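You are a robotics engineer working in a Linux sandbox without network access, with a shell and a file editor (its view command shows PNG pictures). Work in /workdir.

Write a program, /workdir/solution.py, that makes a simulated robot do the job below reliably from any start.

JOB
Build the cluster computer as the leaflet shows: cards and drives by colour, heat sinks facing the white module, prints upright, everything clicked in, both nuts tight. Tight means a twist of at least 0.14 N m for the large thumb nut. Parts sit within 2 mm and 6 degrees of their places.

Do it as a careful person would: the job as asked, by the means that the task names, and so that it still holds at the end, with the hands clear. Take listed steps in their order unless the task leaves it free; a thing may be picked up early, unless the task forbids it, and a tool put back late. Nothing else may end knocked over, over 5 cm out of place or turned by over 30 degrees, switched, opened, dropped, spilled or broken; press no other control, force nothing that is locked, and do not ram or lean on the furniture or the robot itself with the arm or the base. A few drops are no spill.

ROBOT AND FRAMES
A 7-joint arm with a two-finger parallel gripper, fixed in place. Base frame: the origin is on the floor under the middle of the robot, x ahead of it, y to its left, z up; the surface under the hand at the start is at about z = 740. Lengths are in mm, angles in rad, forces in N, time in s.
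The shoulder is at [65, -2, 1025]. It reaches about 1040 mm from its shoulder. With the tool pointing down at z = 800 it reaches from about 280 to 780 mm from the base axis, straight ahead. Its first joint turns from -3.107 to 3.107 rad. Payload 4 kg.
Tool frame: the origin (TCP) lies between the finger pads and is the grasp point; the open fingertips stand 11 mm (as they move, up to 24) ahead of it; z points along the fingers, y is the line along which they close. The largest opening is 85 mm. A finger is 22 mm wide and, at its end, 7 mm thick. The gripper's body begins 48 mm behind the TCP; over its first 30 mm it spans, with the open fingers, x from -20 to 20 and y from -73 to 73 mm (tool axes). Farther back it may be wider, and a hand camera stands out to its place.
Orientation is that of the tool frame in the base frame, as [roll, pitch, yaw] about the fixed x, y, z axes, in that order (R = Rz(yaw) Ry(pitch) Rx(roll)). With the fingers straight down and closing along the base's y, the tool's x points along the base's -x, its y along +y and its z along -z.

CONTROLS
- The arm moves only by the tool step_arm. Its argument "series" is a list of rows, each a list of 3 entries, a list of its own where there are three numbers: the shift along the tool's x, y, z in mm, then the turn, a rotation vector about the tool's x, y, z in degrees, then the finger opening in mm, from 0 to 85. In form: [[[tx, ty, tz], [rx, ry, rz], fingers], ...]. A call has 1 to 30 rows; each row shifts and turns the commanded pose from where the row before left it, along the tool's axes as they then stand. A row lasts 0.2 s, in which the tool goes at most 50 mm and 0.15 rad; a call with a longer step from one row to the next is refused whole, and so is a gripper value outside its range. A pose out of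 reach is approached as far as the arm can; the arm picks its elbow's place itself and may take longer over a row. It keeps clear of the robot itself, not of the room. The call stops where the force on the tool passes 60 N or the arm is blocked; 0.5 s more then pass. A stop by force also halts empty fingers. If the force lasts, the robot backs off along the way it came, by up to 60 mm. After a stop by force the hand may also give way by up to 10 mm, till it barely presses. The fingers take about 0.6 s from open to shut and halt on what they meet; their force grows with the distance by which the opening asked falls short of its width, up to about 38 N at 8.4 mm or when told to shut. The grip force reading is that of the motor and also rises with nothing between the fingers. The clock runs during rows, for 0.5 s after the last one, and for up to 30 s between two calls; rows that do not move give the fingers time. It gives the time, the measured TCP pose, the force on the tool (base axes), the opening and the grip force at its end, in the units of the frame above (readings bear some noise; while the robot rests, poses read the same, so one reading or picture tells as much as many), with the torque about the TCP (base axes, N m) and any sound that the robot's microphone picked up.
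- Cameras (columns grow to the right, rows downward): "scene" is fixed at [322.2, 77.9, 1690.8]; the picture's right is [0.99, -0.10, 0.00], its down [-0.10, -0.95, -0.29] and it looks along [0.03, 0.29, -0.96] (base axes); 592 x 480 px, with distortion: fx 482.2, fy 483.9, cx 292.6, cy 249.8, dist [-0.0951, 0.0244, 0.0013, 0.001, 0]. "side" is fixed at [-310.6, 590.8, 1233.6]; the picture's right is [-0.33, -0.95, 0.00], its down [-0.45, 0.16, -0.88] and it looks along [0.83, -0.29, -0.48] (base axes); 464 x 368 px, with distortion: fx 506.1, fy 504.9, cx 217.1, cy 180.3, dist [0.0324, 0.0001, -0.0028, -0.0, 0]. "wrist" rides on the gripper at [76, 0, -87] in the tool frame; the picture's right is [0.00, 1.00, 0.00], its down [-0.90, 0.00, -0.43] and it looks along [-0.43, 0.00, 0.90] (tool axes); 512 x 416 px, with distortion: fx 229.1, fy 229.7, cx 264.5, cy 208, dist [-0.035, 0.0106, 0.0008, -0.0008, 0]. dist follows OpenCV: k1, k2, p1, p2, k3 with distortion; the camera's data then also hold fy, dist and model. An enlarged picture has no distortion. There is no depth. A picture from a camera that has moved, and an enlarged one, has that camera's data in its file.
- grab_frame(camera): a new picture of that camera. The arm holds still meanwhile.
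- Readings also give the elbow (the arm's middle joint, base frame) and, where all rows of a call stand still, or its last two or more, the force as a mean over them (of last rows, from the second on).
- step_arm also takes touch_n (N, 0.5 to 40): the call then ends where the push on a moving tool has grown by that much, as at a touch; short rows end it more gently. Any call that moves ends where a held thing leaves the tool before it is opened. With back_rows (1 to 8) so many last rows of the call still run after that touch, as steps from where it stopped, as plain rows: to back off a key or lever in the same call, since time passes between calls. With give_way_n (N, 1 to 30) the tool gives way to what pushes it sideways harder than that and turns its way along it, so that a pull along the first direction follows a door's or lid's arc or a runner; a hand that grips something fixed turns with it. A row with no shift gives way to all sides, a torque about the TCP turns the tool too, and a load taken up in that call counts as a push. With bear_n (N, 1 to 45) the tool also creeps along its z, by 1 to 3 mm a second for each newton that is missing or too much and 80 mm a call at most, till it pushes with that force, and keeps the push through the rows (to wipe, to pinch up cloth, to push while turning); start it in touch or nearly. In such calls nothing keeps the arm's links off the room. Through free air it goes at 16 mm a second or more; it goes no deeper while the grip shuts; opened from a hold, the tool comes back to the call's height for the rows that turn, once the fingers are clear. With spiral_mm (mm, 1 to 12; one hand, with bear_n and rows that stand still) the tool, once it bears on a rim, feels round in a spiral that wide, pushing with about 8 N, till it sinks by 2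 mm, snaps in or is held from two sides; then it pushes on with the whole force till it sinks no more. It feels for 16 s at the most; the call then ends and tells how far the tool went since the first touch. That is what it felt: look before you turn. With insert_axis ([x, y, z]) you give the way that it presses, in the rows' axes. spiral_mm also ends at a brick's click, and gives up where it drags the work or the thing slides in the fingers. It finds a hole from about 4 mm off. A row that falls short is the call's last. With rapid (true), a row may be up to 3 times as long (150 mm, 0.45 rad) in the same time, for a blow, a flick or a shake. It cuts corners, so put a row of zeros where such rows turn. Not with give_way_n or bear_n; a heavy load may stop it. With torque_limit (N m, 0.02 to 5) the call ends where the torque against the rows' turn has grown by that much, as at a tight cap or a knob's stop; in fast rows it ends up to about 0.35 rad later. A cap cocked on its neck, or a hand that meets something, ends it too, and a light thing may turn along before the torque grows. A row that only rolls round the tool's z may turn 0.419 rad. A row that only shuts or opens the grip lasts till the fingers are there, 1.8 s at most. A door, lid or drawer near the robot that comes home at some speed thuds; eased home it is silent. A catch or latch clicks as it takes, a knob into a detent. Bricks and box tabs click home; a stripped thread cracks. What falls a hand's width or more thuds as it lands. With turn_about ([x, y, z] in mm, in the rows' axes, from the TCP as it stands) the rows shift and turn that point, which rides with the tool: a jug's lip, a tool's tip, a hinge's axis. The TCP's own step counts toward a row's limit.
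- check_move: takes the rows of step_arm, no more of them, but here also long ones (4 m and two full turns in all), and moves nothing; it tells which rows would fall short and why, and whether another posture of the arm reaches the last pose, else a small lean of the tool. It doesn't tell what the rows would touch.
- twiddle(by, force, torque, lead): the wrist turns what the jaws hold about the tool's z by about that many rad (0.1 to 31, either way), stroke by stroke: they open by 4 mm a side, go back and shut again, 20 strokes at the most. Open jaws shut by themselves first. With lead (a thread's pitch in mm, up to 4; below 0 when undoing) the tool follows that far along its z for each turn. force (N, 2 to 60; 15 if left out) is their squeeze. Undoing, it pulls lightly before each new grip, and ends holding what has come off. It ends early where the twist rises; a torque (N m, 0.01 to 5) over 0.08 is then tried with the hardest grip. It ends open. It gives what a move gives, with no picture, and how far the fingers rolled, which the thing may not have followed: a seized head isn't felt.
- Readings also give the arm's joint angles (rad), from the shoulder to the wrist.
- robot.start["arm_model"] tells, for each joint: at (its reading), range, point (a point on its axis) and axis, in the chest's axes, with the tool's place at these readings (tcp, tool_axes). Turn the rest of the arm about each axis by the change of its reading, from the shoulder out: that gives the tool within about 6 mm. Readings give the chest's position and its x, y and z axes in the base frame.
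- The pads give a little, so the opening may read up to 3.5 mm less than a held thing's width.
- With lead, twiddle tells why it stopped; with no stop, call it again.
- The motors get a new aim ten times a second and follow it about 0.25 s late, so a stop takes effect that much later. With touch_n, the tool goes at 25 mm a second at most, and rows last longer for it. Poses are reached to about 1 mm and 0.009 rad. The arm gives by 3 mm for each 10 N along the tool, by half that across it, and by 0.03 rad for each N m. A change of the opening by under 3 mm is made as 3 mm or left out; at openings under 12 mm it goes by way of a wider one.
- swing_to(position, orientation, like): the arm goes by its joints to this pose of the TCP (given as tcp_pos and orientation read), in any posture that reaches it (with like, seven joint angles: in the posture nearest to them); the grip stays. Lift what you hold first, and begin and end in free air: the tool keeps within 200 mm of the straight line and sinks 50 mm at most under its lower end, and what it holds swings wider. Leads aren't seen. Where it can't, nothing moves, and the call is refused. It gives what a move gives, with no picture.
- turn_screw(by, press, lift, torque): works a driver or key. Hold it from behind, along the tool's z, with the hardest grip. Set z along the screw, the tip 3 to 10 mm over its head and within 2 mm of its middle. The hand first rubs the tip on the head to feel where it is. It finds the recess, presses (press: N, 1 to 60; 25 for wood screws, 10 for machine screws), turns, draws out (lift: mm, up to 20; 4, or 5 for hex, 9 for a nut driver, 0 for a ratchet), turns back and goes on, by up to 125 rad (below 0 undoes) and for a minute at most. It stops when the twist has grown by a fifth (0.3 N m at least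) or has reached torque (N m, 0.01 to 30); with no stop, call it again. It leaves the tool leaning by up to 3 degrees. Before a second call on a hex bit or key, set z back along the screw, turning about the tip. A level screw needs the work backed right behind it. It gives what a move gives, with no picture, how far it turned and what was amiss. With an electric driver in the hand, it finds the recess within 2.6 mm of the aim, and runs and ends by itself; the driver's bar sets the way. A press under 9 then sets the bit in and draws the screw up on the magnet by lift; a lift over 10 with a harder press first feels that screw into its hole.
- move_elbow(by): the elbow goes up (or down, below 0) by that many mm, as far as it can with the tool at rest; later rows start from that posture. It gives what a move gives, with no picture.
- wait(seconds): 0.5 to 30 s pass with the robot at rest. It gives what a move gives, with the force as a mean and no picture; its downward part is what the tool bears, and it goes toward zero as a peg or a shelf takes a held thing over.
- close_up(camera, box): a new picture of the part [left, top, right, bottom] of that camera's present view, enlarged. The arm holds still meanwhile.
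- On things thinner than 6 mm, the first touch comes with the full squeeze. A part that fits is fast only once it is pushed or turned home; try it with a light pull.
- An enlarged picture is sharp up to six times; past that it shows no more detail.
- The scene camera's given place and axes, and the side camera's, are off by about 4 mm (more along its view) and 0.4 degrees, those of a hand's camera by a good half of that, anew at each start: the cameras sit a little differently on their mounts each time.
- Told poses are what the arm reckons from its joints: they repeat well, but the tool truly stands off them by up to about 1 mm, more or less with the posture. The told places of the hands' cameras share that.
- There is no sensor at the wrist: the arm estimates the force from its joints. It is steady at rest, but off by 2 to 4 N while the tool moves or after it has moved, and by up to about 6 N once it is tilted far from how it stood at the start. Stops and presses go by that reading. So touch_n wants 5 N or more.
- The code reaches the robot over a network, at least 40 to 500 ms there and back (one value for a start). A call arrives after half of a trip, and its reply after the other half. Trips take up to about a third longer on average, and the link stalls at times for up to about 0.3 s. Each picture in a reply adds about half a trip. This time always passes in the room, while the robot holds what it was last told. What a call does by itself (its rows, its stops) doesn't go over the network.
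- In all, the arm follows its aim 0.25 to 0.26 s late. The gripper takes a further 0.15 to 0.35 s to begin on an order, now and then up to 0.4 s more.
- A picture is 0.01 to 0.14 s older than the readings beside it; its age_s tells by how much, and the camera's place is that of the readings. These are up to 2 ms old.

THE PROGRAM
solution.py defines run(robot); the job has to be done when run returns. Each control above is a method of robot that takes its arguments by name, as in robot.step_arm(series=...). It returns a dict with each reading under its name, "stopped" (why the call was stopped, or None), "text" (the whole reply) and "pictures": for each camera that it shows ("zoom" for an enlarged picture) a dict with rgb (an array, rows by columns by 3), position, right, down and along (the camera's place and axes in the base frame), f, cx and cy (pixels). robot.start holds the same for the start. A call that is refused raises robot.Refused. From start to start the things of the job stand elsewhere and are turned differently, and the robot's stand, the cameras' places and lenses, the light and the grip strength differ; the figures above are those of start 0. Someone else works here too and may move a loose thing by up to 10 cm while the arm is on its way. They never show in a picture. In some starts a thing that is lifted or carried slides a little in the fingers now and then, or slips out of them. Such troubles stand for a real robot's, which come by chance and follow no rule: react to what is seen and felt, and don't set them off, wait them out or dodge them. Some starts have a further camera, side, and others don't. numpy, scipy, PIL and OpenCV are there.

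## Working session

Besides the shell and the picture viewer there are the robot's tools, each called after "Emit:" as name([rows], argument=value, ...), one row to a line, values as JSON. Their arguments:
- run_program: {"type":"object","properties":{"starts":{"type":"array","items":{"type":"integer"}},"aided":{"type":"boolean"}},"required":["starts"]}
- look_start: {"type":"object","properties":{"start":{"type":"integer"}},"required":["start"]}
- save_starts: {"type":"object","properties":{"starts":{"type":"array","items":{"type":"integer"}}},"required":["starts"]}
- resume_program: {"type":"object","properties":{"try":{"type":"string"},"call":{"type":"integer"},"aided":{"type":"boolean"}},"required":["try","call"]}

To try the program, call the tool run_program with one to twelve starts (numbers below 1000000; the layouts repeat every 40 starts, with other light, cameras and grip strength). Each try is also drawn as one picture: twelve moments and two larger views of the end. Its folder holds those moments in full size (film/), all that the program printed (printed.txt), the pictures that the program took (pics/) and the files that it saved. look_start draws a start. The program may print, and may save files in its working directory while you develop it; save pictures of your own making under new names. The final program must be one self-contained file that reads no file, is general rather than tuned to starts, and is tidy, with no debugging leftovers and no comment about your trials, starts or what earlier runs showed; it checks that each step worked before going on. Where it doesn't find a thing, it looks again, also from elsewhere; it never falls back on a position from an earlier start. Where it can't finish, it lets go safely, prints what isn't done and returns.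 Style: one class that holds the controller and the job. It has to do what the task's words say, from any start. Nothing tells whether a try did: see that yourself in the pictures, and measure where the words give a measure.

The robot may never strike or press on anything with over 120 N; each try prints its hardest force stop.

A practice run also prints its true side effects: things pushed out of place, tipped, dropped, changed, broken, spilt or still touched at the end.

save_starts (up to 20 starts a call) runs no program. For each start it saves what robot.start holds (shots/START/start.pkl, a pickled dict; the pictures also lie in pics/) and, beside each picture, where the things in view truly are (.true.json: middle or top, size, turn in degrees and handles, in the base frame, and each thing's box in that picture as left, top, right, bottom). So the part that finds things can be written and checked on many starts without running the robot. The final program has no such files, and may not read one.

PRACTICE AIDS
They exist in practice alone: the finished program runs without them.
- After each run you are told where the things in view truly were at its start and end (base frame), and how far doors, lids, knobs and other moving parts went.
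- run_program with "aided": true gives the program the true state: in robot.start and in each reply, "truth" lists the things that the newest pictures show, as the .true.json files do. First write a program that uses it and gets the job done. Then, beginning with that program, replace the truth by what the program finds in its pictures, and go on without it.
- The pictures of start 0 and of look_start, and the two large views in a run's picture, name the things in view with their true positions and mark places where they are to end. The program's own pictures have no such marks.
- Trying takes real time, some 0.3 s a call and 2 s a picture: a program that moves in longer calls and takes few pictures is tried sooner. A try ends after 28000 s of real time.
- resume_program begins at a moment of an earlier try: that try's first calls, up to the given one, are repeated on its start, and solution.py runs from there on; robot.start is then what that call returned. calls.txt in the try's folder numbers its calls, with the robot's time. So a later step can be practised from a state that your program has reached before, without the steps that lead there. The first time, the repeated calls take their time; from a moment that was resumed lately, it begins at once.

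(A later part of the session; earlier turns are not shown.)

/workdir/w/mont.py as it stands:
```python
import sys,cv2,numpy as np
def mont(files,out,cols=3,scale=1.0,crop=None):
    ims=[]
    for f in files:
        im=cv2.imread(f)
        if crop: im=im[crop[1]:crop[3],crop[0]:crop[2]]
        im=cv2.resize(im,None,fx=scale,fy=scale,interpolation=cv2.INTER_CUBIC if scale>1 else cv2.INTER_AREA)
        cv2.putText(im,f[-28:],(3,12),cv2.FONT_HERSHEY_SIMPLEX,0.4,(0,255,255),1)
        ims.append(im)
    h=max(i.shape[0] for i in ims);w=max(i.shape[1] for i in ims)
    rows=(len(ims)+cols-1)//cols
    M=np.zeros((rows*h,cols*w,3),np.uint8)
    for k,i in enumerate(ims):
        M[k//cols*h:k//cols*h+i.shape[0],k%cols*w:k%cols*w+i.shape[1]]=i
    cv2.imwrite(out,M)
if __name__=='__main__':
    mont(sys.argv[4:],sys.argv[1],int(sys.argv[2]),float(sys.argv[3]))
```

```bash
cd /workdir/runs; awk '/===== 0 backplane/,0' 024_start261/log.txt | cut -c1-220 | head -130
```

```text
===== 0 backplane
    plan 56 [-0.   -0.   17.16] cost 2.00 gap 71.0 [  0.88 462.21 765.84  -0.14  -0.09   0.56] 0.6s
  #30 move [395.8 352.  820.1  82.7   9.7] miss [ 0.21 -1.9  -1.28  0.18  0.11 -0.27]  F [-1.6, 2.5, 1.9] gap 71.1 t=68.8 
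    confirm pic31 step [ 0.68  0.03 -0.49  0.57 -0.61  0.97] sup 0.61 match 0.77 n 432 at [408.3 349.7 748.6 -96.6  20.3]
  #32 move [399.6 351.  794.9  83.4  10.3] miss [ 0.39  0.99 -0.44  0.12 -0.05 -0.1 ]  F [-1.7, 2.2, 0.7] gap 71.1 t=69.8 
  #33 move [404.9 350.4 765.3  83.5  10.2] miss [-0.69 -1.1   1.11 -0.   -0.   -0.  ] {'touch_n': 8.0} F [-0.5, 0.2, 1.8] gap 71.1 t=71.6 
    confirm pic34 step [ 0.01  1.08  0.42 -1.56  0.5  -0.82] sup 0.67 match 0.63 n 433 at [409.1 349.7 749.3 -97.2  18.7]
  #35 move [406.2 350.1 766.2  82.8   8.7] miss [ 0.66  0.49 -0.7  -0.29 -0.02  0.1 ] {'touch_n': 8.0} F [-1.3, 0.7, 0.5] gap 71.1 t=72.6 
  #36 move [406.7 350.7 767.   82.7   9. ] miss [-0.2   0.12 -0.59  0.06  0.23  0.04]  F [-1.1, 1.6, 2.9] gap 54.0 t=74.5 
  #37 move [406.7 350.5 793.6  82.7   8.9] miss [ 0.06 -0.35  0.25  0.23  0.11  0.02]  F [-2.1, 0.5, -0.7] gap 54.0 t=75.6 
  #38 move [537.1 169.3 879.6  90.3   0. ] miss [-0.46 -0.55 -0.56 -0.32 -0.27  0.42]  F [-1.8, 2.6, -0.9] gap 54.0 t=78.1 
    feel pic39 sup 0.42 wide 0.43 n 272 in hand [ 0.1   0.05 -0.68  0.16  0.41 -0.39] 
    fit[sight] pic39 step [ 0.4  -0.24 -0.01  0.    0.01 -0.23] sup 0.67 n 78 at [536.9 168.3 739.9 -89.9   0. ]
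    sight miss [ -0.1    0.06 106.96   0.48  -0.68  -0.58]
  #40 move [536.9 168.4 855.2  90.5   0.4] miss [ 0.49  0.27 -0.18  0.45 -0.01 -0.22]  F [-1.6, 2.6, -0.7] gap 54.0 t=79.5 
  #41 move [537.1 168.4 783.3  90.7   0.7] miss [-0.11 -0.87  0.66 -0.   -0.    0.  ] {'touch_n': 8.0} F [0.1, 3.2, 0.9] gap 54.0 t=82.9 
    feel pic42 sup 0.42 wide 0.42 n 275 in hand [-0.05 -0.06 -0.66  0.18  0.61 -0.33] 
    fit[sight] pic42 step [ 0.23  0.33 -0.02 -0.    0.02 -0.05] sup 0.62 n 108 at [537.3 168.3 739.9 -89.8   0. ]
    sight miss [-0.05 -1.14  9.77 -0.39 -0.27  0.24]
  #43 move [537.2 168.2 783.2  90.5   0.7] miss [ 0.08  0.03 -0.3   0.08  0.    0.02] {'touch_n': 8.0} F [-2.6, 2.3, 1.0] gap 54.0 t=84.3 
    feel pic44 sup 0.43 wide 0.44 n 277 in hand [ 0.02 -0.05 -0.59  0.28  0.59 -0.38] 
    fit[sight] pic44 step [-0.06  0.19 -0.12 -0.01  0.02 -0.03] sup 0.65 n 112 at [537.3 168.4 739.8 -89.8   0. ]
    sight miss [ 0.08  0.2  10.54  0.11 -0.03 -0.02]
  #45 says stopped in row 4: touch
  #45 move [537.5 168.4 764.6  90.5   0.6] miss [  0.65   0.17 -13.83   0.08  -0.07   0.11] {'touch_n': 8.0} F [-1.8, 3.0, 0.9] gap 54.0 t=86.2 STOP
    feel pic46 sup 0.44 wide 0.44 n 276 in hand [ 0.24  0.16 -0.48  0.45  0.43 -0.59] 
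    fit[sight] pic46 step [ 0.19  0.23 -0.1  -0.01 -0.01  0.  ] sup 0.66 n 107 at [537.5 168.2 739.8 -89.8   0. ]
    sight miss [-0.43  0.4   5.2   0.17  0.03 -0.4 ]
  #47 says the tool went since the first touch: [-5.1, -1.7, 0.7] | heard: snap | stopped in row 5: it sank and bears again, or is held from two sides; the commanded pose is now the measured one
  #47 move [538.  168.9 778.2  90.4   0.5] miss [-1.54 -5.31 -0.23 -0.02  0.06 -0.11] {'bear_n': 10, 'spiral_mm': 3.0} F [-0.9, 1.9, 0.8] gap 45.9 t=100.6 STOP
!!! #47 backplane: it slipped out of the fingers
== saved c47 at call 47 t=100.6 real 194 cpu 31 joints [0.019, 0.853, -0.518, 1.634, 0.532, 0.799, 0.81]
  #48 move [532.7 167.3 778.4  90.5   0.6] miss [-0.   -0.1   0.1  -0.05 -0.   -0.86]  F [-1.2, 2.0, 0.3] gap 62.4 t=101.5 
  #49 move [532.7 167.3 823.3  91.3   0.6] miss [-0.41  0.43 -0.31 -0.12  0.    0.11]  F [-0.1, 1.4, 0.0] gap 62.4 t=102.7 
  #50 move [558.6 147.2 962.3 -37.8   0. ] miss [ 0.46 -0.25  0.78  0.03 -0.23  0.07]  F [-1.6, 1.5, 0.6] gap 62.4 t=107.3 
  #53 move [540.2 199.2 962.3  76.8   0. ] miss [-0.43 -0.03  0.78 -0.09 -0.11 -0.05]  F [-0.9, 0.6, 1.1] gap 62.4 t=111.4 
    search backplane 0.64 (0.64/0.89) [534. 167. -90.] | 0.10 (0.48/0.12) [534. 191.  93.]
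    plan 56 [ 0.    0.   17.16] cost 0.00 gap 66.0 [  0.34 488.28 772.36  -0.    -0.04  -1.92] 0.6s
  #56 move [531.3 166.7 827.3 -90.2   2.6] miss [-0.63 -0.21 -0.57 -0.41  0.1  -0.16]  F [-0.9, 1.7, 1.1] gap 66.4 t=120.5 
    confirm pic57 step [-0.08 -0.11  0.12 -2.16 -0.28  0.13] sup 0.65 match 0.82 n 442 at [534.3 166.9 755.3 -90.1   0.5]
  #58 move [534.1 166.8 802.5 -90.1   0.5] miss [ 0.42  0.12 -0.84  0.26 -0.   -0.03]  F [-1.4, 2.5, 2.2] gap 66.4 t=121.5 
  #59 move [534.2 166.8 772.5 -90.1   0.7] miss [-0.07  0.02  0.76  0.06  0.    0.  ] {'touch_n': 8.0} F [-1.8, 1.0, 1.4] gap 66.4 t=123.3 
    confirm pic60 step [-0.04  0.24  0.19  0.02 -0.12 -0.06] sup 0.64 match 0.81 n 413 at [534.6 167.  755.5 -90.2   0.4]
  #61 move [534.5 166.7 772.  -90.1   0.8] miss [-0.06  0.11 -1.76 -0.06 -0.04 -0.04]  F [-3.9, 1.4, 4.7] gap 56.0 t=125.3 
  #62 says stopped in row 3: the held thing left the tool; the commanded pose is now the measured one
  #62 move [534.3 166.8 799.7 -90.1   0.7] miss [-0.69 -0.89  1.11  0.12 -0.11  0.17]  F [-1.3, 1.4, 1.7] gap 6.7 t=126.5 STOP
!!! #62 backplane: it slipped out of the fingers
== saved c62 at call 62 t=126.5 real 219 cpu 35 joints [0.456, 0.738, 0.19, 1.655, -0.194, 0.75, -1.747]
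  #63 move [535.2 167.5 798.6 -90.2   0.9] miss [ 0.1  -0.01 -0.4   0.   -0.11  0.  ]  F [-1.5, 1.2, 1.9] gap 61.9 t=128.3 
  #64 move [534.6 167.4 844.  -90.2   1. ] miss [ 0.01 -0.    0.5   0.11  0.    0.  ]  F [-1.7, 1.7, -0.3] gap 61.9 t=129.4 
  #65 move [561.1 147.4 962.2 -37.9   0. ] miss [-0.12 -0.41 -0.73  0.03  0.11 -0.18]  F [-1.0, 2.2, 0.1] gap 61.9 t=131.8 
  #68 move [542.8 199.3 962.2  76.7   0. ] miss [ 0.13 -0.05 -0.52 -0.03  0.   -0.07]  F [-1.5, 1.7, 0.6] gap 61.9 t=135.9 
    search backplane 0.65 (0.65/0.91) [535. 167. -90.] | 0.09 (0.47/0.12) [534. 191.  93.]
    plan 56 [-0.   -0.   17.16] cost 0.00 gap 66.0 [  0.35 496.89 773.23  -0.01  -0.02   1.22] 0.5s
  #71 move [533.  166.8 828.2  90.    1.3] miss [ 0.17 -0.96  0.81  0.53  0.19  0.18]  F [-1.8, 3.3, 1.2] gap 66.1 t=141.7 
    confirm pic72 step [ 0.09  0.44 -0.41 -1.17  0.12 -0.08] sup 0.61 match 0.75 n 416 at [535.  166.6 755.7 -90.1   0.2]
  #73 move [535.  166.7 802.8  89.9   0.2] miss [-0.2   0.1  -0.17 -0.3  -0.1   0.1 ]  F [-0.1, 1.8, 0.4] gap 66.1 t=142.8 
  #74 move [535.  166.7 772.8  89.8   0.5] miss [-0.11 -0.74 -0.37  0.   -0.    0.11] {'touch_n': 8.0} F [-1.2, 2.5, 0.9] gap 66.1 t=144.8 
    confirm pic75 step [ 0.31  0.14 -0.14  0.02  0.09  0.02] sup 0.64 match 0.60 n 410 at [535.2 166.3 755.5 -90.1   0.1]
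  #76 move [534.6 166.6 773.3  89.7   0.6] miss [ 0.12 -0.04  0.55 -0.01  0.03  0.07]  F [-1.4, 2.1, 0.6] gap 56.0 t=146.7 
  #77 move [534.6 166.7 798.8  89.7   0.6] miss [ 0.7   1.4  -0.69  0.4   0.   -0.06]  F [-0.4, 1.3, -11.2] gap 56.0 t=148.6 
  #78 move [537.4 168.5 879.6  90.2   0.2] miss [-0.04 -0.9   0.23 -0.21  0.11 -0.13]  F [-1.4, 2.1, -11.8] gap 56.0 t=150.0 
    feel pic79 sup 0.63 wide 0.63 n 405 in hand [ 0.46 -0.31 -0.38 -0.23 -0.26  0.17] 
    fit[sight] pic79 step [-1.45 -1.08 -0.04 -0.02 -0.   -0.39] sup 0.19 n 22 at [536.3 169.7 739.9 -90.2   0. ]
  #80 move [ 537.4  149.6 1032.2   90.1    0. ] miss [ 0.32  0.76 -0.24  0.09 -0.17 -0.31]  F [-2.1, 0.9, -10.9] gap 56.0 t=152.3 
    search chassis 0.25 (0.25/0.59) [501. 323. -86.] | 0.10 (0.14/0.42) [711. 206.  90.] | 0.09 (0.24/0.22) [539. 335.  90.]
!!! #82 backplane: the chassis is not where it was
== saved c82 at call 82 t=152.3 real 255 cpu 40 joints [-0.014, 0.536, -0.557, 1.265, 0.278, 1.419, 1.056]
  #83 move [ 538.2  150.  1049.2   90.4    0.1] miss [-0.64 -0.67  0.32 -0.07 -0.03 -0.06]  F [-1.1, 1.7, -12.4] gap 56.0 t=154.4 
  #84 move [534.8 166.8 799.1  89.7   0.5] miss [ 0.18  0.62 -0.32 -0.11  0.07 -0.11]  F [0.4, 2.1, -10.8] gap 56.0 t=156.3 
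    feel pic85 sup 0.61 wide 0.61 n 390 in hand [ 0.4  -0.27 -0.28 -0.27 -0.24  0.15] 
  #86 move [534.9 166.8 789.   89.8   0.5] miss [ 0.14 -1.32  1.48  0.17 -0.03  0.06]  F [-1.2, 2.3, -10.6] gap 56.0 t=157.4 
  #87 says stopped in row 8: touch
  #87 move [533.5 166.9 761.5  89.7   0.5] miss [ -0.18   0.04 -11.2   -0.11   0.11  -0.06] {'touch_n': 8.0} F [-2.6, 1.1, -10.0] gap 56.0 t=159.5 STOP
  #88 move [533.5 166.8 772.7  89.8   0.4] miss [-0.1   0.5  -0.1  -0.11  0.    0.  ]  F [-1.3, 1.7, 1.0] gap 61.9 t=160.9 
  #89 move [533.7 166.7 817.8  89.8   0.5] miss [-0.6   0.15 -0.3   0.   -0.    0.11]  F [-2.2, 1.2, 0.7] gap 61.9 t=162.2 
    plan 56 [ 0.    0.   17.16] cost 0.00 gap 66.0 [  0.34 501.98 772.41  -0.    -0.    -1.91] 0.5s
  #90 move [533.8 166.4 827.4 -90.1   0.1] miss [ 0.7  -0.48  0.32 -0.26  0.07  0.35]  F [-0.3, 1.6, 0.3] gap 66.1 t=168.8 
    confirm pic91 step [-0.39 -0.19  0.23  0.21  0.44 -0.03] sup 0.65 match 0.82 n 447 at [533.6 166.8 755.5 -90.1   0.5]
  #92 move [533.4 166.6 802.6 -90.1   0.5] miss [-1.36  0.28 -0.67 -0.17 -0.18 -0.2 ]  F [-0.9, 2.0, 0.8] gap 66.1 t=169.8 
  #93 move [533.6 166.6 772.6 -89.9   0.6] miss [ 1.05 -0.18  0.31  0.   -0.    0.  ] {'touch_n': 8.0} F [-1.0, 2.5, 1.0] gap 66.1 t=171.6 
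    confirm pic94 step [ 0.06  0.1  -0.12  0.02 -0.22 -0.02] sup 0.66 match 0.82 n 425 at [533.7 166.7 755.4 -90.1   0.3]
  #95 move [534.  165.7 772.3 -89.9   0.6] miss [-0.04  0.2  -1.67 -0.11  0.03  0.07]  F [-1.4, 2.1, 5.0] gap 56.0 t=173.6 
  #96 move [533.8 165.7 800.  -90.    0.6] miss [-0.38  0.4   1.7  -0.06  0.29 -0.  ]  F [-0.6, 2.4, -12.3] gap 56.0 t=174.7 
  #97 move [537.4 167.3 879.7 -89.8   0.4] miss [0.84 0.02 0.74 0.04 0.14 0.18]  F [-2.0, 1.4, -11.2] gap 56.0 t=176.1 
    feel pic98 sup 0.65 wide 0.65 n 423 in hand [ 1.03 -0.2  -1.29  0.01 -0.54 -0.13] 
    fit[sight] pic98 step [-1.03  0.37 -0.01  0.    0.    0.08] sup 0.27 n 33 at [537.7 169.3 739.9 -89.7   0. ]
  #99 move [ 537.3  187.  1032.2  -89.7    0. ] miss [ 0.84  0.24 -0.14  0.09 -0.4  -0.18]  F [-0.5, 1.0, -11.1] gap 56.0 t=178.3 
    search chassis 0.07 (0.16/0.27) [478.  68.   2.] | 0.06 (0.13/0.26) [718. 136.  90.] | 0.05 (0.12/0.23) [692. 137. -89.]
!!! #101 backplane: the chassis is not where it was
== saved c101 at call 101 t=178.3 real 291 cpu 42 joints [0.564, 0.503, 0.34, 1.253, -0.171, 1.41, -1.799]
  #102 move [ 537.2  186.5 1049.4  -89.5    0.5] miss [ 0.11  0.62  0.33 -0.06  0.06 -0.03]  F [-1.4, 2.4, -13.0] gap 56.0 t=179.5 
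  #103 move [537.6 167.3 879.7 -89.7   0.5] miss [ 0.44  0.01 -0.95  0.08  0.14 -0.21]  F [-0.6, 1.3, -13.1] gap 56.0 t=181.3 
    feel pic104 sup 0.65 wide 0.65 n 423 in hand [ 1.04 -0.24 -1.35 -0.11 -0.45 -0.11] 
    fit[sight] pic104 step [-0.59  0.82  0.01  0.    0.    0.03] sup 0.21 n 25 at [538.2 168.9 740.  -89.8   0. ]
  #105 move [ 537.1  187.  1032.2  -89.2    0. ] miss [ 0.09 -0.25  0.86 -0.38  0.29  0.33]  F [-1.7, 1.5, -11.4] gap 56.0 t=183.5 
    search chassis 0.09 (0.19/0.29) [476.  68.   2.] | 0.08 (0.18/0.27) [716. 234.  88.] | 0.06 (0.18/0.21) [688. 228. -89.]
!!! #107 backplane: the chassis is not where it was
== saved c107 at call 107 t=183.5 real 302 cpu 43 joints [0.569, 0.515, 0.344, 1.237, -0.164, 1.426, -1.805]
  #108 move [ 537.7  187.2 1048.7  -89.5    0.4] miss [ 0.12 -0.18  0.32  0.08 -0.12  0.  ]  F [-2.0, 1.3, -11.0] gap 56.0 t=184.8 
  #109 move [537.6 167.3 879.7 -89.7   0.5] miss [-0.48  0.03 -0.87  0.01 -0.01 -0.34]  F [-0.7, 2.7, -11.9] gap 56.0 t=186.6 
    feel pic110 sup 0.65 wide 0.65 n 425 in hand [ 1.04 -0.22 -1.25 -0.1  -0.45 -0.1 ] 
    fit[sight] pic110 step [ 0.16  1.76 -0.03 -0.    0.    0.36] sup 0.25 n 31 at [539.1 168.1 739.9 -89.5   0. ]
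  #111 move [ 537.   187.  1032.1  -88.9    0. ] miss [-0.9  -0.16  0.85 -0.02 -0.11  0.44]  F [-0.4, 0.7, -11.8] gap 56.0 t=188.8 
    search chassis 0.09 (0.18/0.30) [477.  69.   1.] | 0.06 (0.13/0.27) [717. 137.  91.] | 0.06 (0.16/0.23) [ 482.   81. -180.]
!!! #113 backplane: the chassis is not where it was
== saved c113 at call 113 t=188.8 real 312 cpu 44 joints [0.571, 0.508, 0.342, 1.25, -0.166, 1.412, -1.803]
  #114 move [ 537.3  187.9 1048.5  -89.4    0.1] miss [ 0.54 -0.13 -0.28 -0.14 -0.02 -0.01]  F [0.3, 2.2, -13.2] gap 56.0 t=190.0 
  #115 move [533.9 165.6 799.8 -90.    0.7] miss [ 0.48 -0.1  -0.21  0.19  0.11 -0.23]  F [-0.5, 1.2, -11.2] gap 56.0 t=191.9 
    feel pic116 sup 0.62 wide 0.63 n 409 in hand [ 1.06 -0.19 -1.28 -0.08 -0.52 -0.11] 
  #117 move [533.8 165.6 789.8 -89.8   0.7] miss [-0.48  0.11  0.62 -0.14  0.07 -0.01]  F [-0.9, 1.5, -11.3] gap 56.0 t=193.0 
  #118 says stopped in row 8: touch
  #118 move [533.7 166.1 763.2 -89.8   0.6] miss [ -0.09   0.24 -10.9   -0.11  -0.     0.  ] {'touch_n': 8.0} F [-1.4, 1.7, -9.6] gap 56.0 t=195.2 STOP
  #119 move [533.4 166.1 774.1 -89.8   0.5] miss [ 0.  0.  0. -0.  0. -0.]  F [-0.3, 1.8, 0.3] gap 61.9 t=196.7 
  #120 move [533.2 166.1 819.1 -89.8   0.5] miss [-0.2  -0.46  0.3   0.   -0.    0.  ]  F [-2.0, 1.6, -0.6] gap 61.9 t=198.0 
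    plan 56 [ 8.   -0.   17.16] cost 0.20 gap 66.0 [  0.33 497.9  772.81  -0.    -0.     1.25] 0.6s
  #121 move [532.9 159.2 827.8  90.1   0.3] miss [-0.66 -0.16  0.32  0.19  0.35  0.1 ]  F [-1.3, 1.6, 1.3] gap 66.1 t=204.5 
    confirm pic122 step [ 0.83  0.77 -0.14 -0.06 -0.1  -0.03] sup 0.58 match 0.76 n 408 at [534.  166.3 755.5 -89.9   0.3]
  #123 move [533.9 158.4 802.7  90.1   0.3] miss [ 0.43 -0.39 -0.28 -0.16 -0.   -0.33]  F [-1.3, 0.2, 1.4] gap 66.1 t=205.8 
  #124 move [534.  158.4 772.7  90.4   0.4] miss [-0.16 -0.11  0.23  0.    0.   -0.  ] {'touch_n': 8.0} F [-0.7, 2.8, 2.2] gap 66.1 t=207.6 
    confirm pic125 step [-0.25  0.04  0.01 -0.19 -0.12  0.05] sup 0.64 match 0.63 n 444 at [534.1 166.6 755.5 -89.9   0.3]
  #126 move [534.2 158.2 772.7  90.4   0.5] miss [ 0.77 -1.98 -5.32  0.16 -0.12  0.08]  F [-4.7, 1.9, 11.6] gap 45.9 t=209.7 
!!! #126 backplane: the fingers did not close on it squarely
== saved c126 at call 126 t=209.7 real 338 cpu 45 joints [0.075, 0.82, -0.41, 1.653, 0.447, 0.761, 0.881]
  #127 move [532.2 159.  778.   90.4   0.4] miss [ 0.   -0.1   0.1   0.11  0.   -0.  ]  F [0.0, 2.6, 1.2] gap 62.4 t=211.1 
  #128 move [531.9 159.  822.9  90.4   0.4] miss [-0.88  1.73  5.91 -0.11 -0.   -0.  ]  F [-0.9, 2.8, 1.7] gap 62.4 t=212.2 
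    plan 56 [-8.   -0.   17.16] cost 0.20 gap 66.0 [  0.36 505.61 772.64  -0.     0.     1.22] 0.7s
  #129 move [534.  174.7 827.6  90.1   0.3] miss [ 0.64  0.75 -0.62  0.12 -0.12  0.06]  F [-1.6, 1.1, 0.1] gap 66.4 t=214.2 
    confirm pic130 step [-0.73  0.55  0.23 -0.09  0.07  0.04] sup 0.59 match 0.73 n 404 at [534.6 167.3 755.8 -89.8   0.2]
  #131 move [534.7 175.4 802.9  90.2   0.2] miss [ 0.13  0.31 -0.05  0.03 -0.19  0.1 ]  F [-1.5, 2.8, 2.3] gap 66.4 t=215.2 
```

```bash
cd /workdir/runs; for d in 024_start249 024_start258 024_start259 024_start260 024_start263 024_start272; do echo "#### $d"; grep -E "=====|!!!|SLID|FLIPPED|fins|END|Error|unknown|left the|twist|search.*" $d/log.txt | grep -vE "search|=====" | cut -c1-150 | awk '/END/{ if ($0 ~ /\[/) { s=$0; gsub(/.*END /,"",s); printf "%s; ", s }; next} {print}' | sed -E 's/ +/ /g; s/ sup [0-9.]+ n [0-9]+//g'; echo; done
```

```text
#### 024_start249
 leaflets [array([537.7, 660.2, 740.4, -41.7, 59.8]), array([ 125.5, 1017.1, 740.2, -44.9, 60. ])] unknown []
!!! #77 white module: it would not go into its seat
 fins pic183 side 1.0 ripple 0.103 
 fins pic204 side -1.0 ripple 0.007 
 fins pic227 side 1.0 ripple 0.070 
 fins pic252 side -1.0 ripple 0.006 
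 #369 twiddle {'by': 4.0, 'lead': 0.7, 'torque': 0.22} [272.0, 574.1, 853.5] F [-1.9, -1.1, -0.2] T [0.15, -0.49, -0.02] 28.9 t=680.4 fingers rolled:
 #372 twiddle {'by': 4.0, 'lead': 0.7, 'torque': 0.22} [272.0, 574.0, 853.3] F [-0.7, 0.5, -1.6] T [-0.11, -0.41, -0.13] 29.6 t=695.1 fingers rolled:
!!! #501 The cluster computer is built.
backplane [ 0.17 -1.76 0.17 0.03 0. 0.75]; white module [0. 0. 0. 0. 0. 0.]; orange module [0. 0. 0. 0. 0. 0.]; guide [ 0.25 1.12 0.37 0.18 0.05 -0.01]; guide [ 0.08 0.75 -0.84 -0.23 -0.41 0.28]; fan [-0.85 0.59 -2.27 0.23 -0.32 -0.17]; red card [-0.07 0.17 -0.08 0.15 0.28 -0.12]; yellow card [-0. -0.59 -0.44 -0.28 0.1 0.1 ]; green card [ 0.28 1.54 -0.83 1.08 -0.66 -0.09]; blue card [-0.33 -0.63 -0.5 -0.51 0.23 0.58]; pillar [0. 0. 0. 0. 0. 0.]; pillar [0. 0. 0. 0. 0. 0.]; plate [-0.62 -0.09 0.24 0.14 0. 0.02]; nut [-0.28 -0.15 -0.04 0.07 0.09 -0. ]; nut [0.38 0.01 4.43 0.63 0.26 0. ]; red drive [-0.08 0.41 1. 0.21 0.72 -0.67]; yellow drive [ 0.34 0.46 1.88 0.31 -0.05 -0.39]; green drive [-0.74 1.43 1.82 1.04 -0.86 0.41]; blue drive [ 0.09 0.67 2.13 0.43 -0.03 0.18]; 
#### 024_start258
 leaflets [array([485.7, 666.8, 740.3, -40.6, 60. ]), array([ 89.3, 981.3, 740.4, -44.7, 60. ])] unknown []
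!!! #72 white module: it would not go into its seat
!!! #82 white module: it would not go into its seat
 fins pic185 side -1.0 ripple 0.002 
 fins pic212 side -1.0 ripple 0.008 
 fins pic233 side -1.0 ripple 0.002 
 fins pic256 side -1.0 ripple 0.008 
 #380 twiddle {'by': 4.0, 'lead': 0.7, 'torque': 0.22} [242.4, 527.9, 852.9] F [1.3, 0.6, 1.4] T [-0.1, 0.27, -0.14] 28.9 t=701.6 fingers rolled: 2.3
 #383 twiddle {'by': 4.0, 'lead': 0.7, 'torque': 0.22} [243.1, 527.5, 853.1] F [-0.5, 0.9, 1.3] T [-0.1, -0.08, -0.16] 28.9 t=716.3 fingers rolled: 0
!!! #440 yellow drive: it would not go into its seat
!!! #506 The cluster computer is built.
backplane [-0.96 -0.26 1.12 0.16 0.3 -0.15]; white module [0. 0. 0. 0. 0. 0.]; orange module [0. 0. 0. 0. 0. 0.]; guide [-0.02 0.58 0.55 -0.35 0.25 0.15]; guide [ 0.41 1.09 -0.95 -0.41 -0.3 0.24]; fan [-0.39 -0.31 0.19 -0.49 0.5 0.09]; red card [-0.69 1.02 0.5 0.48 0.91 -0.32]; yellow card [-2.31 1.91 0.42 1.47 2. 0.23]; green card [-0.81 -0.56 -0.49 -0.7 0.91 0.44]; blue card [-0.31 -0.35 -0.17 -0.51 0.41 0.27]; pillar [0. 0. 0. 0. 0. 0.]; pillar [0. 0. 0. 0. 0. 0.]; plate [ 0.05 -0.13 0.09 0.24 -0.1 -0.13]; nut [-0.1 0.1 0.3 0.28 0.07 -0. ]; nut [0.13 0.16 4.73 0.53 0.52 0. ]; red drive [-0.52 0.58 1.44 0.11 1.59 -0.11]; yellow drive [-0.36 0.7 2.55 0.3 0.45 -0.51]; green drive [ 0.11 1.16 3.43 0.3 -0.2 0.35]; blue drive [ 0.52 0.81 1.66 0.03 -0.51 0.1 ]; 
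#### 024_start259
 leaflets [array([520.7, 595.2, 738.8, -49.2, 59.8]), array([129.9, 949.1, 740. , -45.1, 60. ])] unknown []
 fins pic173 side -1.0 ripple 0.006 
 fins pic194 side -1.0 ripple 0.009 
 fins pic219 side -1.0 ripple 0.002 
 fins pic242 side -1.0 ripple 0.008 
!!! #306 plate: it would not go into its seat
 feel pic309 sup 0.54 wide 0.73 n 246 in hand [-1.42 -0.48 -0.51 -0.16 5.12 -0.25] SLID
 feel pic318 sup 0.51 wide 0.73 n 240 in hand [-2.68 -0.43 0.41 -0.3 10.29 -0.47] SLID
!!! #425 green drive: it would not go into its seat
!!! #463 The cluster computer is built.
backplane [-0.27 -0.3 0.19 -0.01 0.14 0. ]; white module [0. 0. 0. 0. 0. 0.]; orange module [0. 0. 0. 0. 0. 0.]; guide [ 0.45 0.64 0.5 -0.41 0.05 0. ]; guide [-0.22 0.99 0.06 -0.52 -0.21 0.01]; fan [-0.61 0.74 0.91 1.04 0.07 -0.03]; red card [ 0.57 -0.42 0.25 -0.35 -0.11 0. ]; yellow card [-1.16 -1.1 0.14 -1.07 1.09 0.28]; green card [-0.68 -0.01 0.05 1.15 -0.01 0.35]; blue card [-0.72 0.34 -0.91 0.28 -0.78 0.19]; pillar [0. 0. 0. 0. 0. 0.]; pillar [0. 0. 0. 0. 0. 0.]; plate [-0.68 -0.25 0.71 0. -0.05 0.01]; nut [-0.21 -0.09 5.45 0.2 -0.27 -0. ]; nut [-0.01 -0.15 5.34 0.75 0.45 0. ]; red drive [ 0.16 0.21 0.72 0.18 0.41 -0.38]; yellow drive [ 0.12 1.01 2.35 0.74 0.53 -0.46]; green drive [-0.98 -1.27 2.52 0.9 -0.04 0.34]; blue drive [-1.35 0.46 0.87 0.26 -1.5 0.51]; 
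#### 024_start260
 leaflets [array([570.8, 616.5, 739.9, -38.2, 60. ]), array([164.3, 985.3, 740.1, -46.2, 60. ])] unknown []
!!! #60 white module: it is not where it was seen
 fins pic190 side 1.0 ripple 0.143 
 fins pic213 side 1.0 ripple 0.129 
 fins pic239 side 1.0 ripple 0.169 
 fins pic260 side 1.0 ripple 0.139 
!!! #420 yellow drive: it would not go into its seat
 feel pic452 sup 0.65 wide 0.76 n 30 in hand [ 1.01 -0.13 0.66 0.03 -3.38 -0.01] SLID
!!! #485 The cluster computer is built.
backplane [-0.3 -0.41 0.39 0.05 0.03 -0.02]; white module [0. 0. 0. 0. 0. 0.]; orange module [0. 0. 0. 0. 0. 0.]; guide [0.02 1.68 0.63 1.41 0.09 0.08]; guide [ 0.11 1.08 0.42 -0.55 0.31 0.04]; fan [ 0.31 -0.97 -0.01 -0.85 0.15 0.37]; red card [ 0.27 -0.1 -1.45 -0.18 -0.83 -1.24]; yellow card [-0.24 -1.19 -0.06 -1.43 0.37 0.05]; green card [-0.43 -0.59 -0.25 -0.47 0.41 -0.23]; blue card [-1.45 -0.33 0.01 -0.53 1.96 1.16]; pillar [0. 0. 0. 0. 0. 0.]; pillar [0. 0. 0. 0. 0. 0.]; plate [-0.1 0.33 0.47 -0.03 -0.04 0.26]; nut [-0.1 0.27 4.92 0.52 -0.43 -0. ]; nut [ 0.19 0.19 5.25 0.56 -0.01 0. ]; red drive [-0.6 0.27 0.89 0.02 1.01 -0.63]; yellow drive [ 0.64 1.4 2.74 0.21 0.32 -0.57]; green drive [0.13 0.9 2.3 0.61 0.02 0.36]; blue drive [1.29 1. 1.1 0.16 0.73 0.24]; 
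#### 024_start263
 leaflets [array([417.4, 647.6, 740.5, -47.6, 59.8]), array([ 92.9, 982.4, 740.1, -43.8, 60. ])] unknown []
 fins pic165 side 1.0 ripple 0.164 
 fins pic190 side 1.0 ripple 0.119 
 fins pic215 side 1.0 ripple 0.163 
 fins pic240 side 1.0 ripple 0.214 
 feel pic245 sup 0.67 wide 0.76 n 123 in hand [-1.54 -0.12 -3.34 -0.01 -0.2 -0.04] SLID
!!! #437 The cluster computer is built.
backplane [ 0.1 0.03 -0.16 -0.03 0.06 0.06]; white module [0. 0. 0. 0. 0. 0.]; orange module [0. 0. 0. 0. 0. 0.]; guide [ 0.3 0.7 -0.84 -0.28 -0.02 0.15]; guide [ 0.59 0.64 -0.42 -0.26 -0.21 0.07]; fan [-0.11 -0.31 -0.84 -0.34 0.34 -0.17]; red card [ 0.65 -0.15 -0.68 -0.05 -0.32 0.08]; yellow card [-0.81 -1.16 -1.08 -0.59 0.85 -0.07]; green card [-0.76 -1.03 -1.1 -0.76 0.67 0.07]; blue card [-0.39 -0.95 -0.8 -0.39 1.06 0.88]; pillar [0. 0. 0. 0. 0. 0.]; pillar [0. 0. 0. 0. 0. 0.]; plate [-0.14 0.34 0.55 -0.07 -0.12 0.15]; nut [-0.32 -0.04 4.86 0.55 -0.1 -0. ]; nut [ 0.69 -0.15 4.37 0.37 0.34 0. ]; red drive [ 0.05 0.2 -0.18 0.06 0.39 -1.87]; yellow drive [0.32 0.13 1.62 0.42 0.42 0.09]; green drive [ 0.03 0.7 1.35 0.3 0.11 -0.1 ]; blue drive [ 1.06 -0. 0.13 0.14 0.24 0.28]; 
#### 024_start272
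 leaflets [array([536.9, 664.3, 741.3, -45.7, 60.2]), array([204. , 953.2, 740.2, -45.8, 60. ])] unknown []
!!! #59 white module: it is not where it was seen
 feel pic133 sup 0.62 wide 0.79 n 104 in hand [-1.44 -0.06 -4.62 -0.2 0.04 -0. ] SLID
 feel pic159 sup 0.58 wide 0.70 n 82 in hand [-1.27 -0.03 2.06 -0.15 6.53 0. ] SLID
 feel pic163 sup 0.65 wide 0.77 n 68 in hand [ 0.17 0.21 1.17 -0.42 0.1 0.16] SLID
 fins pic177 side 1.0 ripple 0.068 
 fins pic198 side 1.0 ripple 0.038 
 feel pic221 sup 0.44 wide 0.73 n 122 in hand [-0.5 0.01 -5.64 0. 0.01 0. ] SLID
 fins pic221 side 1.0 ripple 0.158 
 fins pic244 side 1.0 ripple 0.077 
!!! #445 The cluster computer is built.
backplane [ 0.13 -0.81 -0.2 -0.11 -0.13 -0.2 ]; white module [0. 0. 0. 0. 0. 0.]; orange module [0. 0. 0. 0. 0. 0.]; guide [ 0.02 0.87 0.29 -0.44 -0.09 0.18]; guide [ 0.35 0.83 -0.36 -0.39 0.11 0.31]; fan [ 0.53 -0.67 0.54 -0.11 -0.14 -0.07]; red card [ 0.26 0.87 -0.11 0.94 0.27 -0.35]; yellow card [ 1.03 0.25 -0.47 0.59 -0.41 0.52]; green card [-0.74 -0.56 -0.81 -0.23 1.16 -0.28]; blue card [-0.27 -0.24 -0.94 0.09 -0.12 0.61]; pillar [0. 0. 0. 0. 0. 0.]; pillar [0. 0. 0. 0. 0. 0.]; plate [ 0.46 -0.06 0.18 0.25 0.15 -0.08]; nut [ 0.13 -0.26 5.07 1.07 -0.32 -0. ]; nut [ 0.46 -0.44 4.52 0.56 0.45 0. ]; red drive [0.12 0.32 0.2 0.57 0.7 0.35]; yellow drive [ 0.54 0.27 2.99 0.83 0.56 -0.06]; green drive [0.72 0.34 1.62 0.67 0.11 0.47]; blue drive [-0.05 -0.15 1.09 1.08 -0.35 1. ]; 
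```

```bash
cd /workdir/runs; python ../w/mont.py ../w/m.png 3 1 024_start261/ov/{031,034,039,046}.jpg 024_start254/film/*01*.png 2>&1 | tail -1; ls 024_start254/film
```

```text
00_0s.png
01_13s.png
02_27s.png
03_39s.png
04_78s.png
05_89s.png
06_116s.png
07_134s.png
08_154s.png
09_172s.png
10_194s.png
11_212s.png
```

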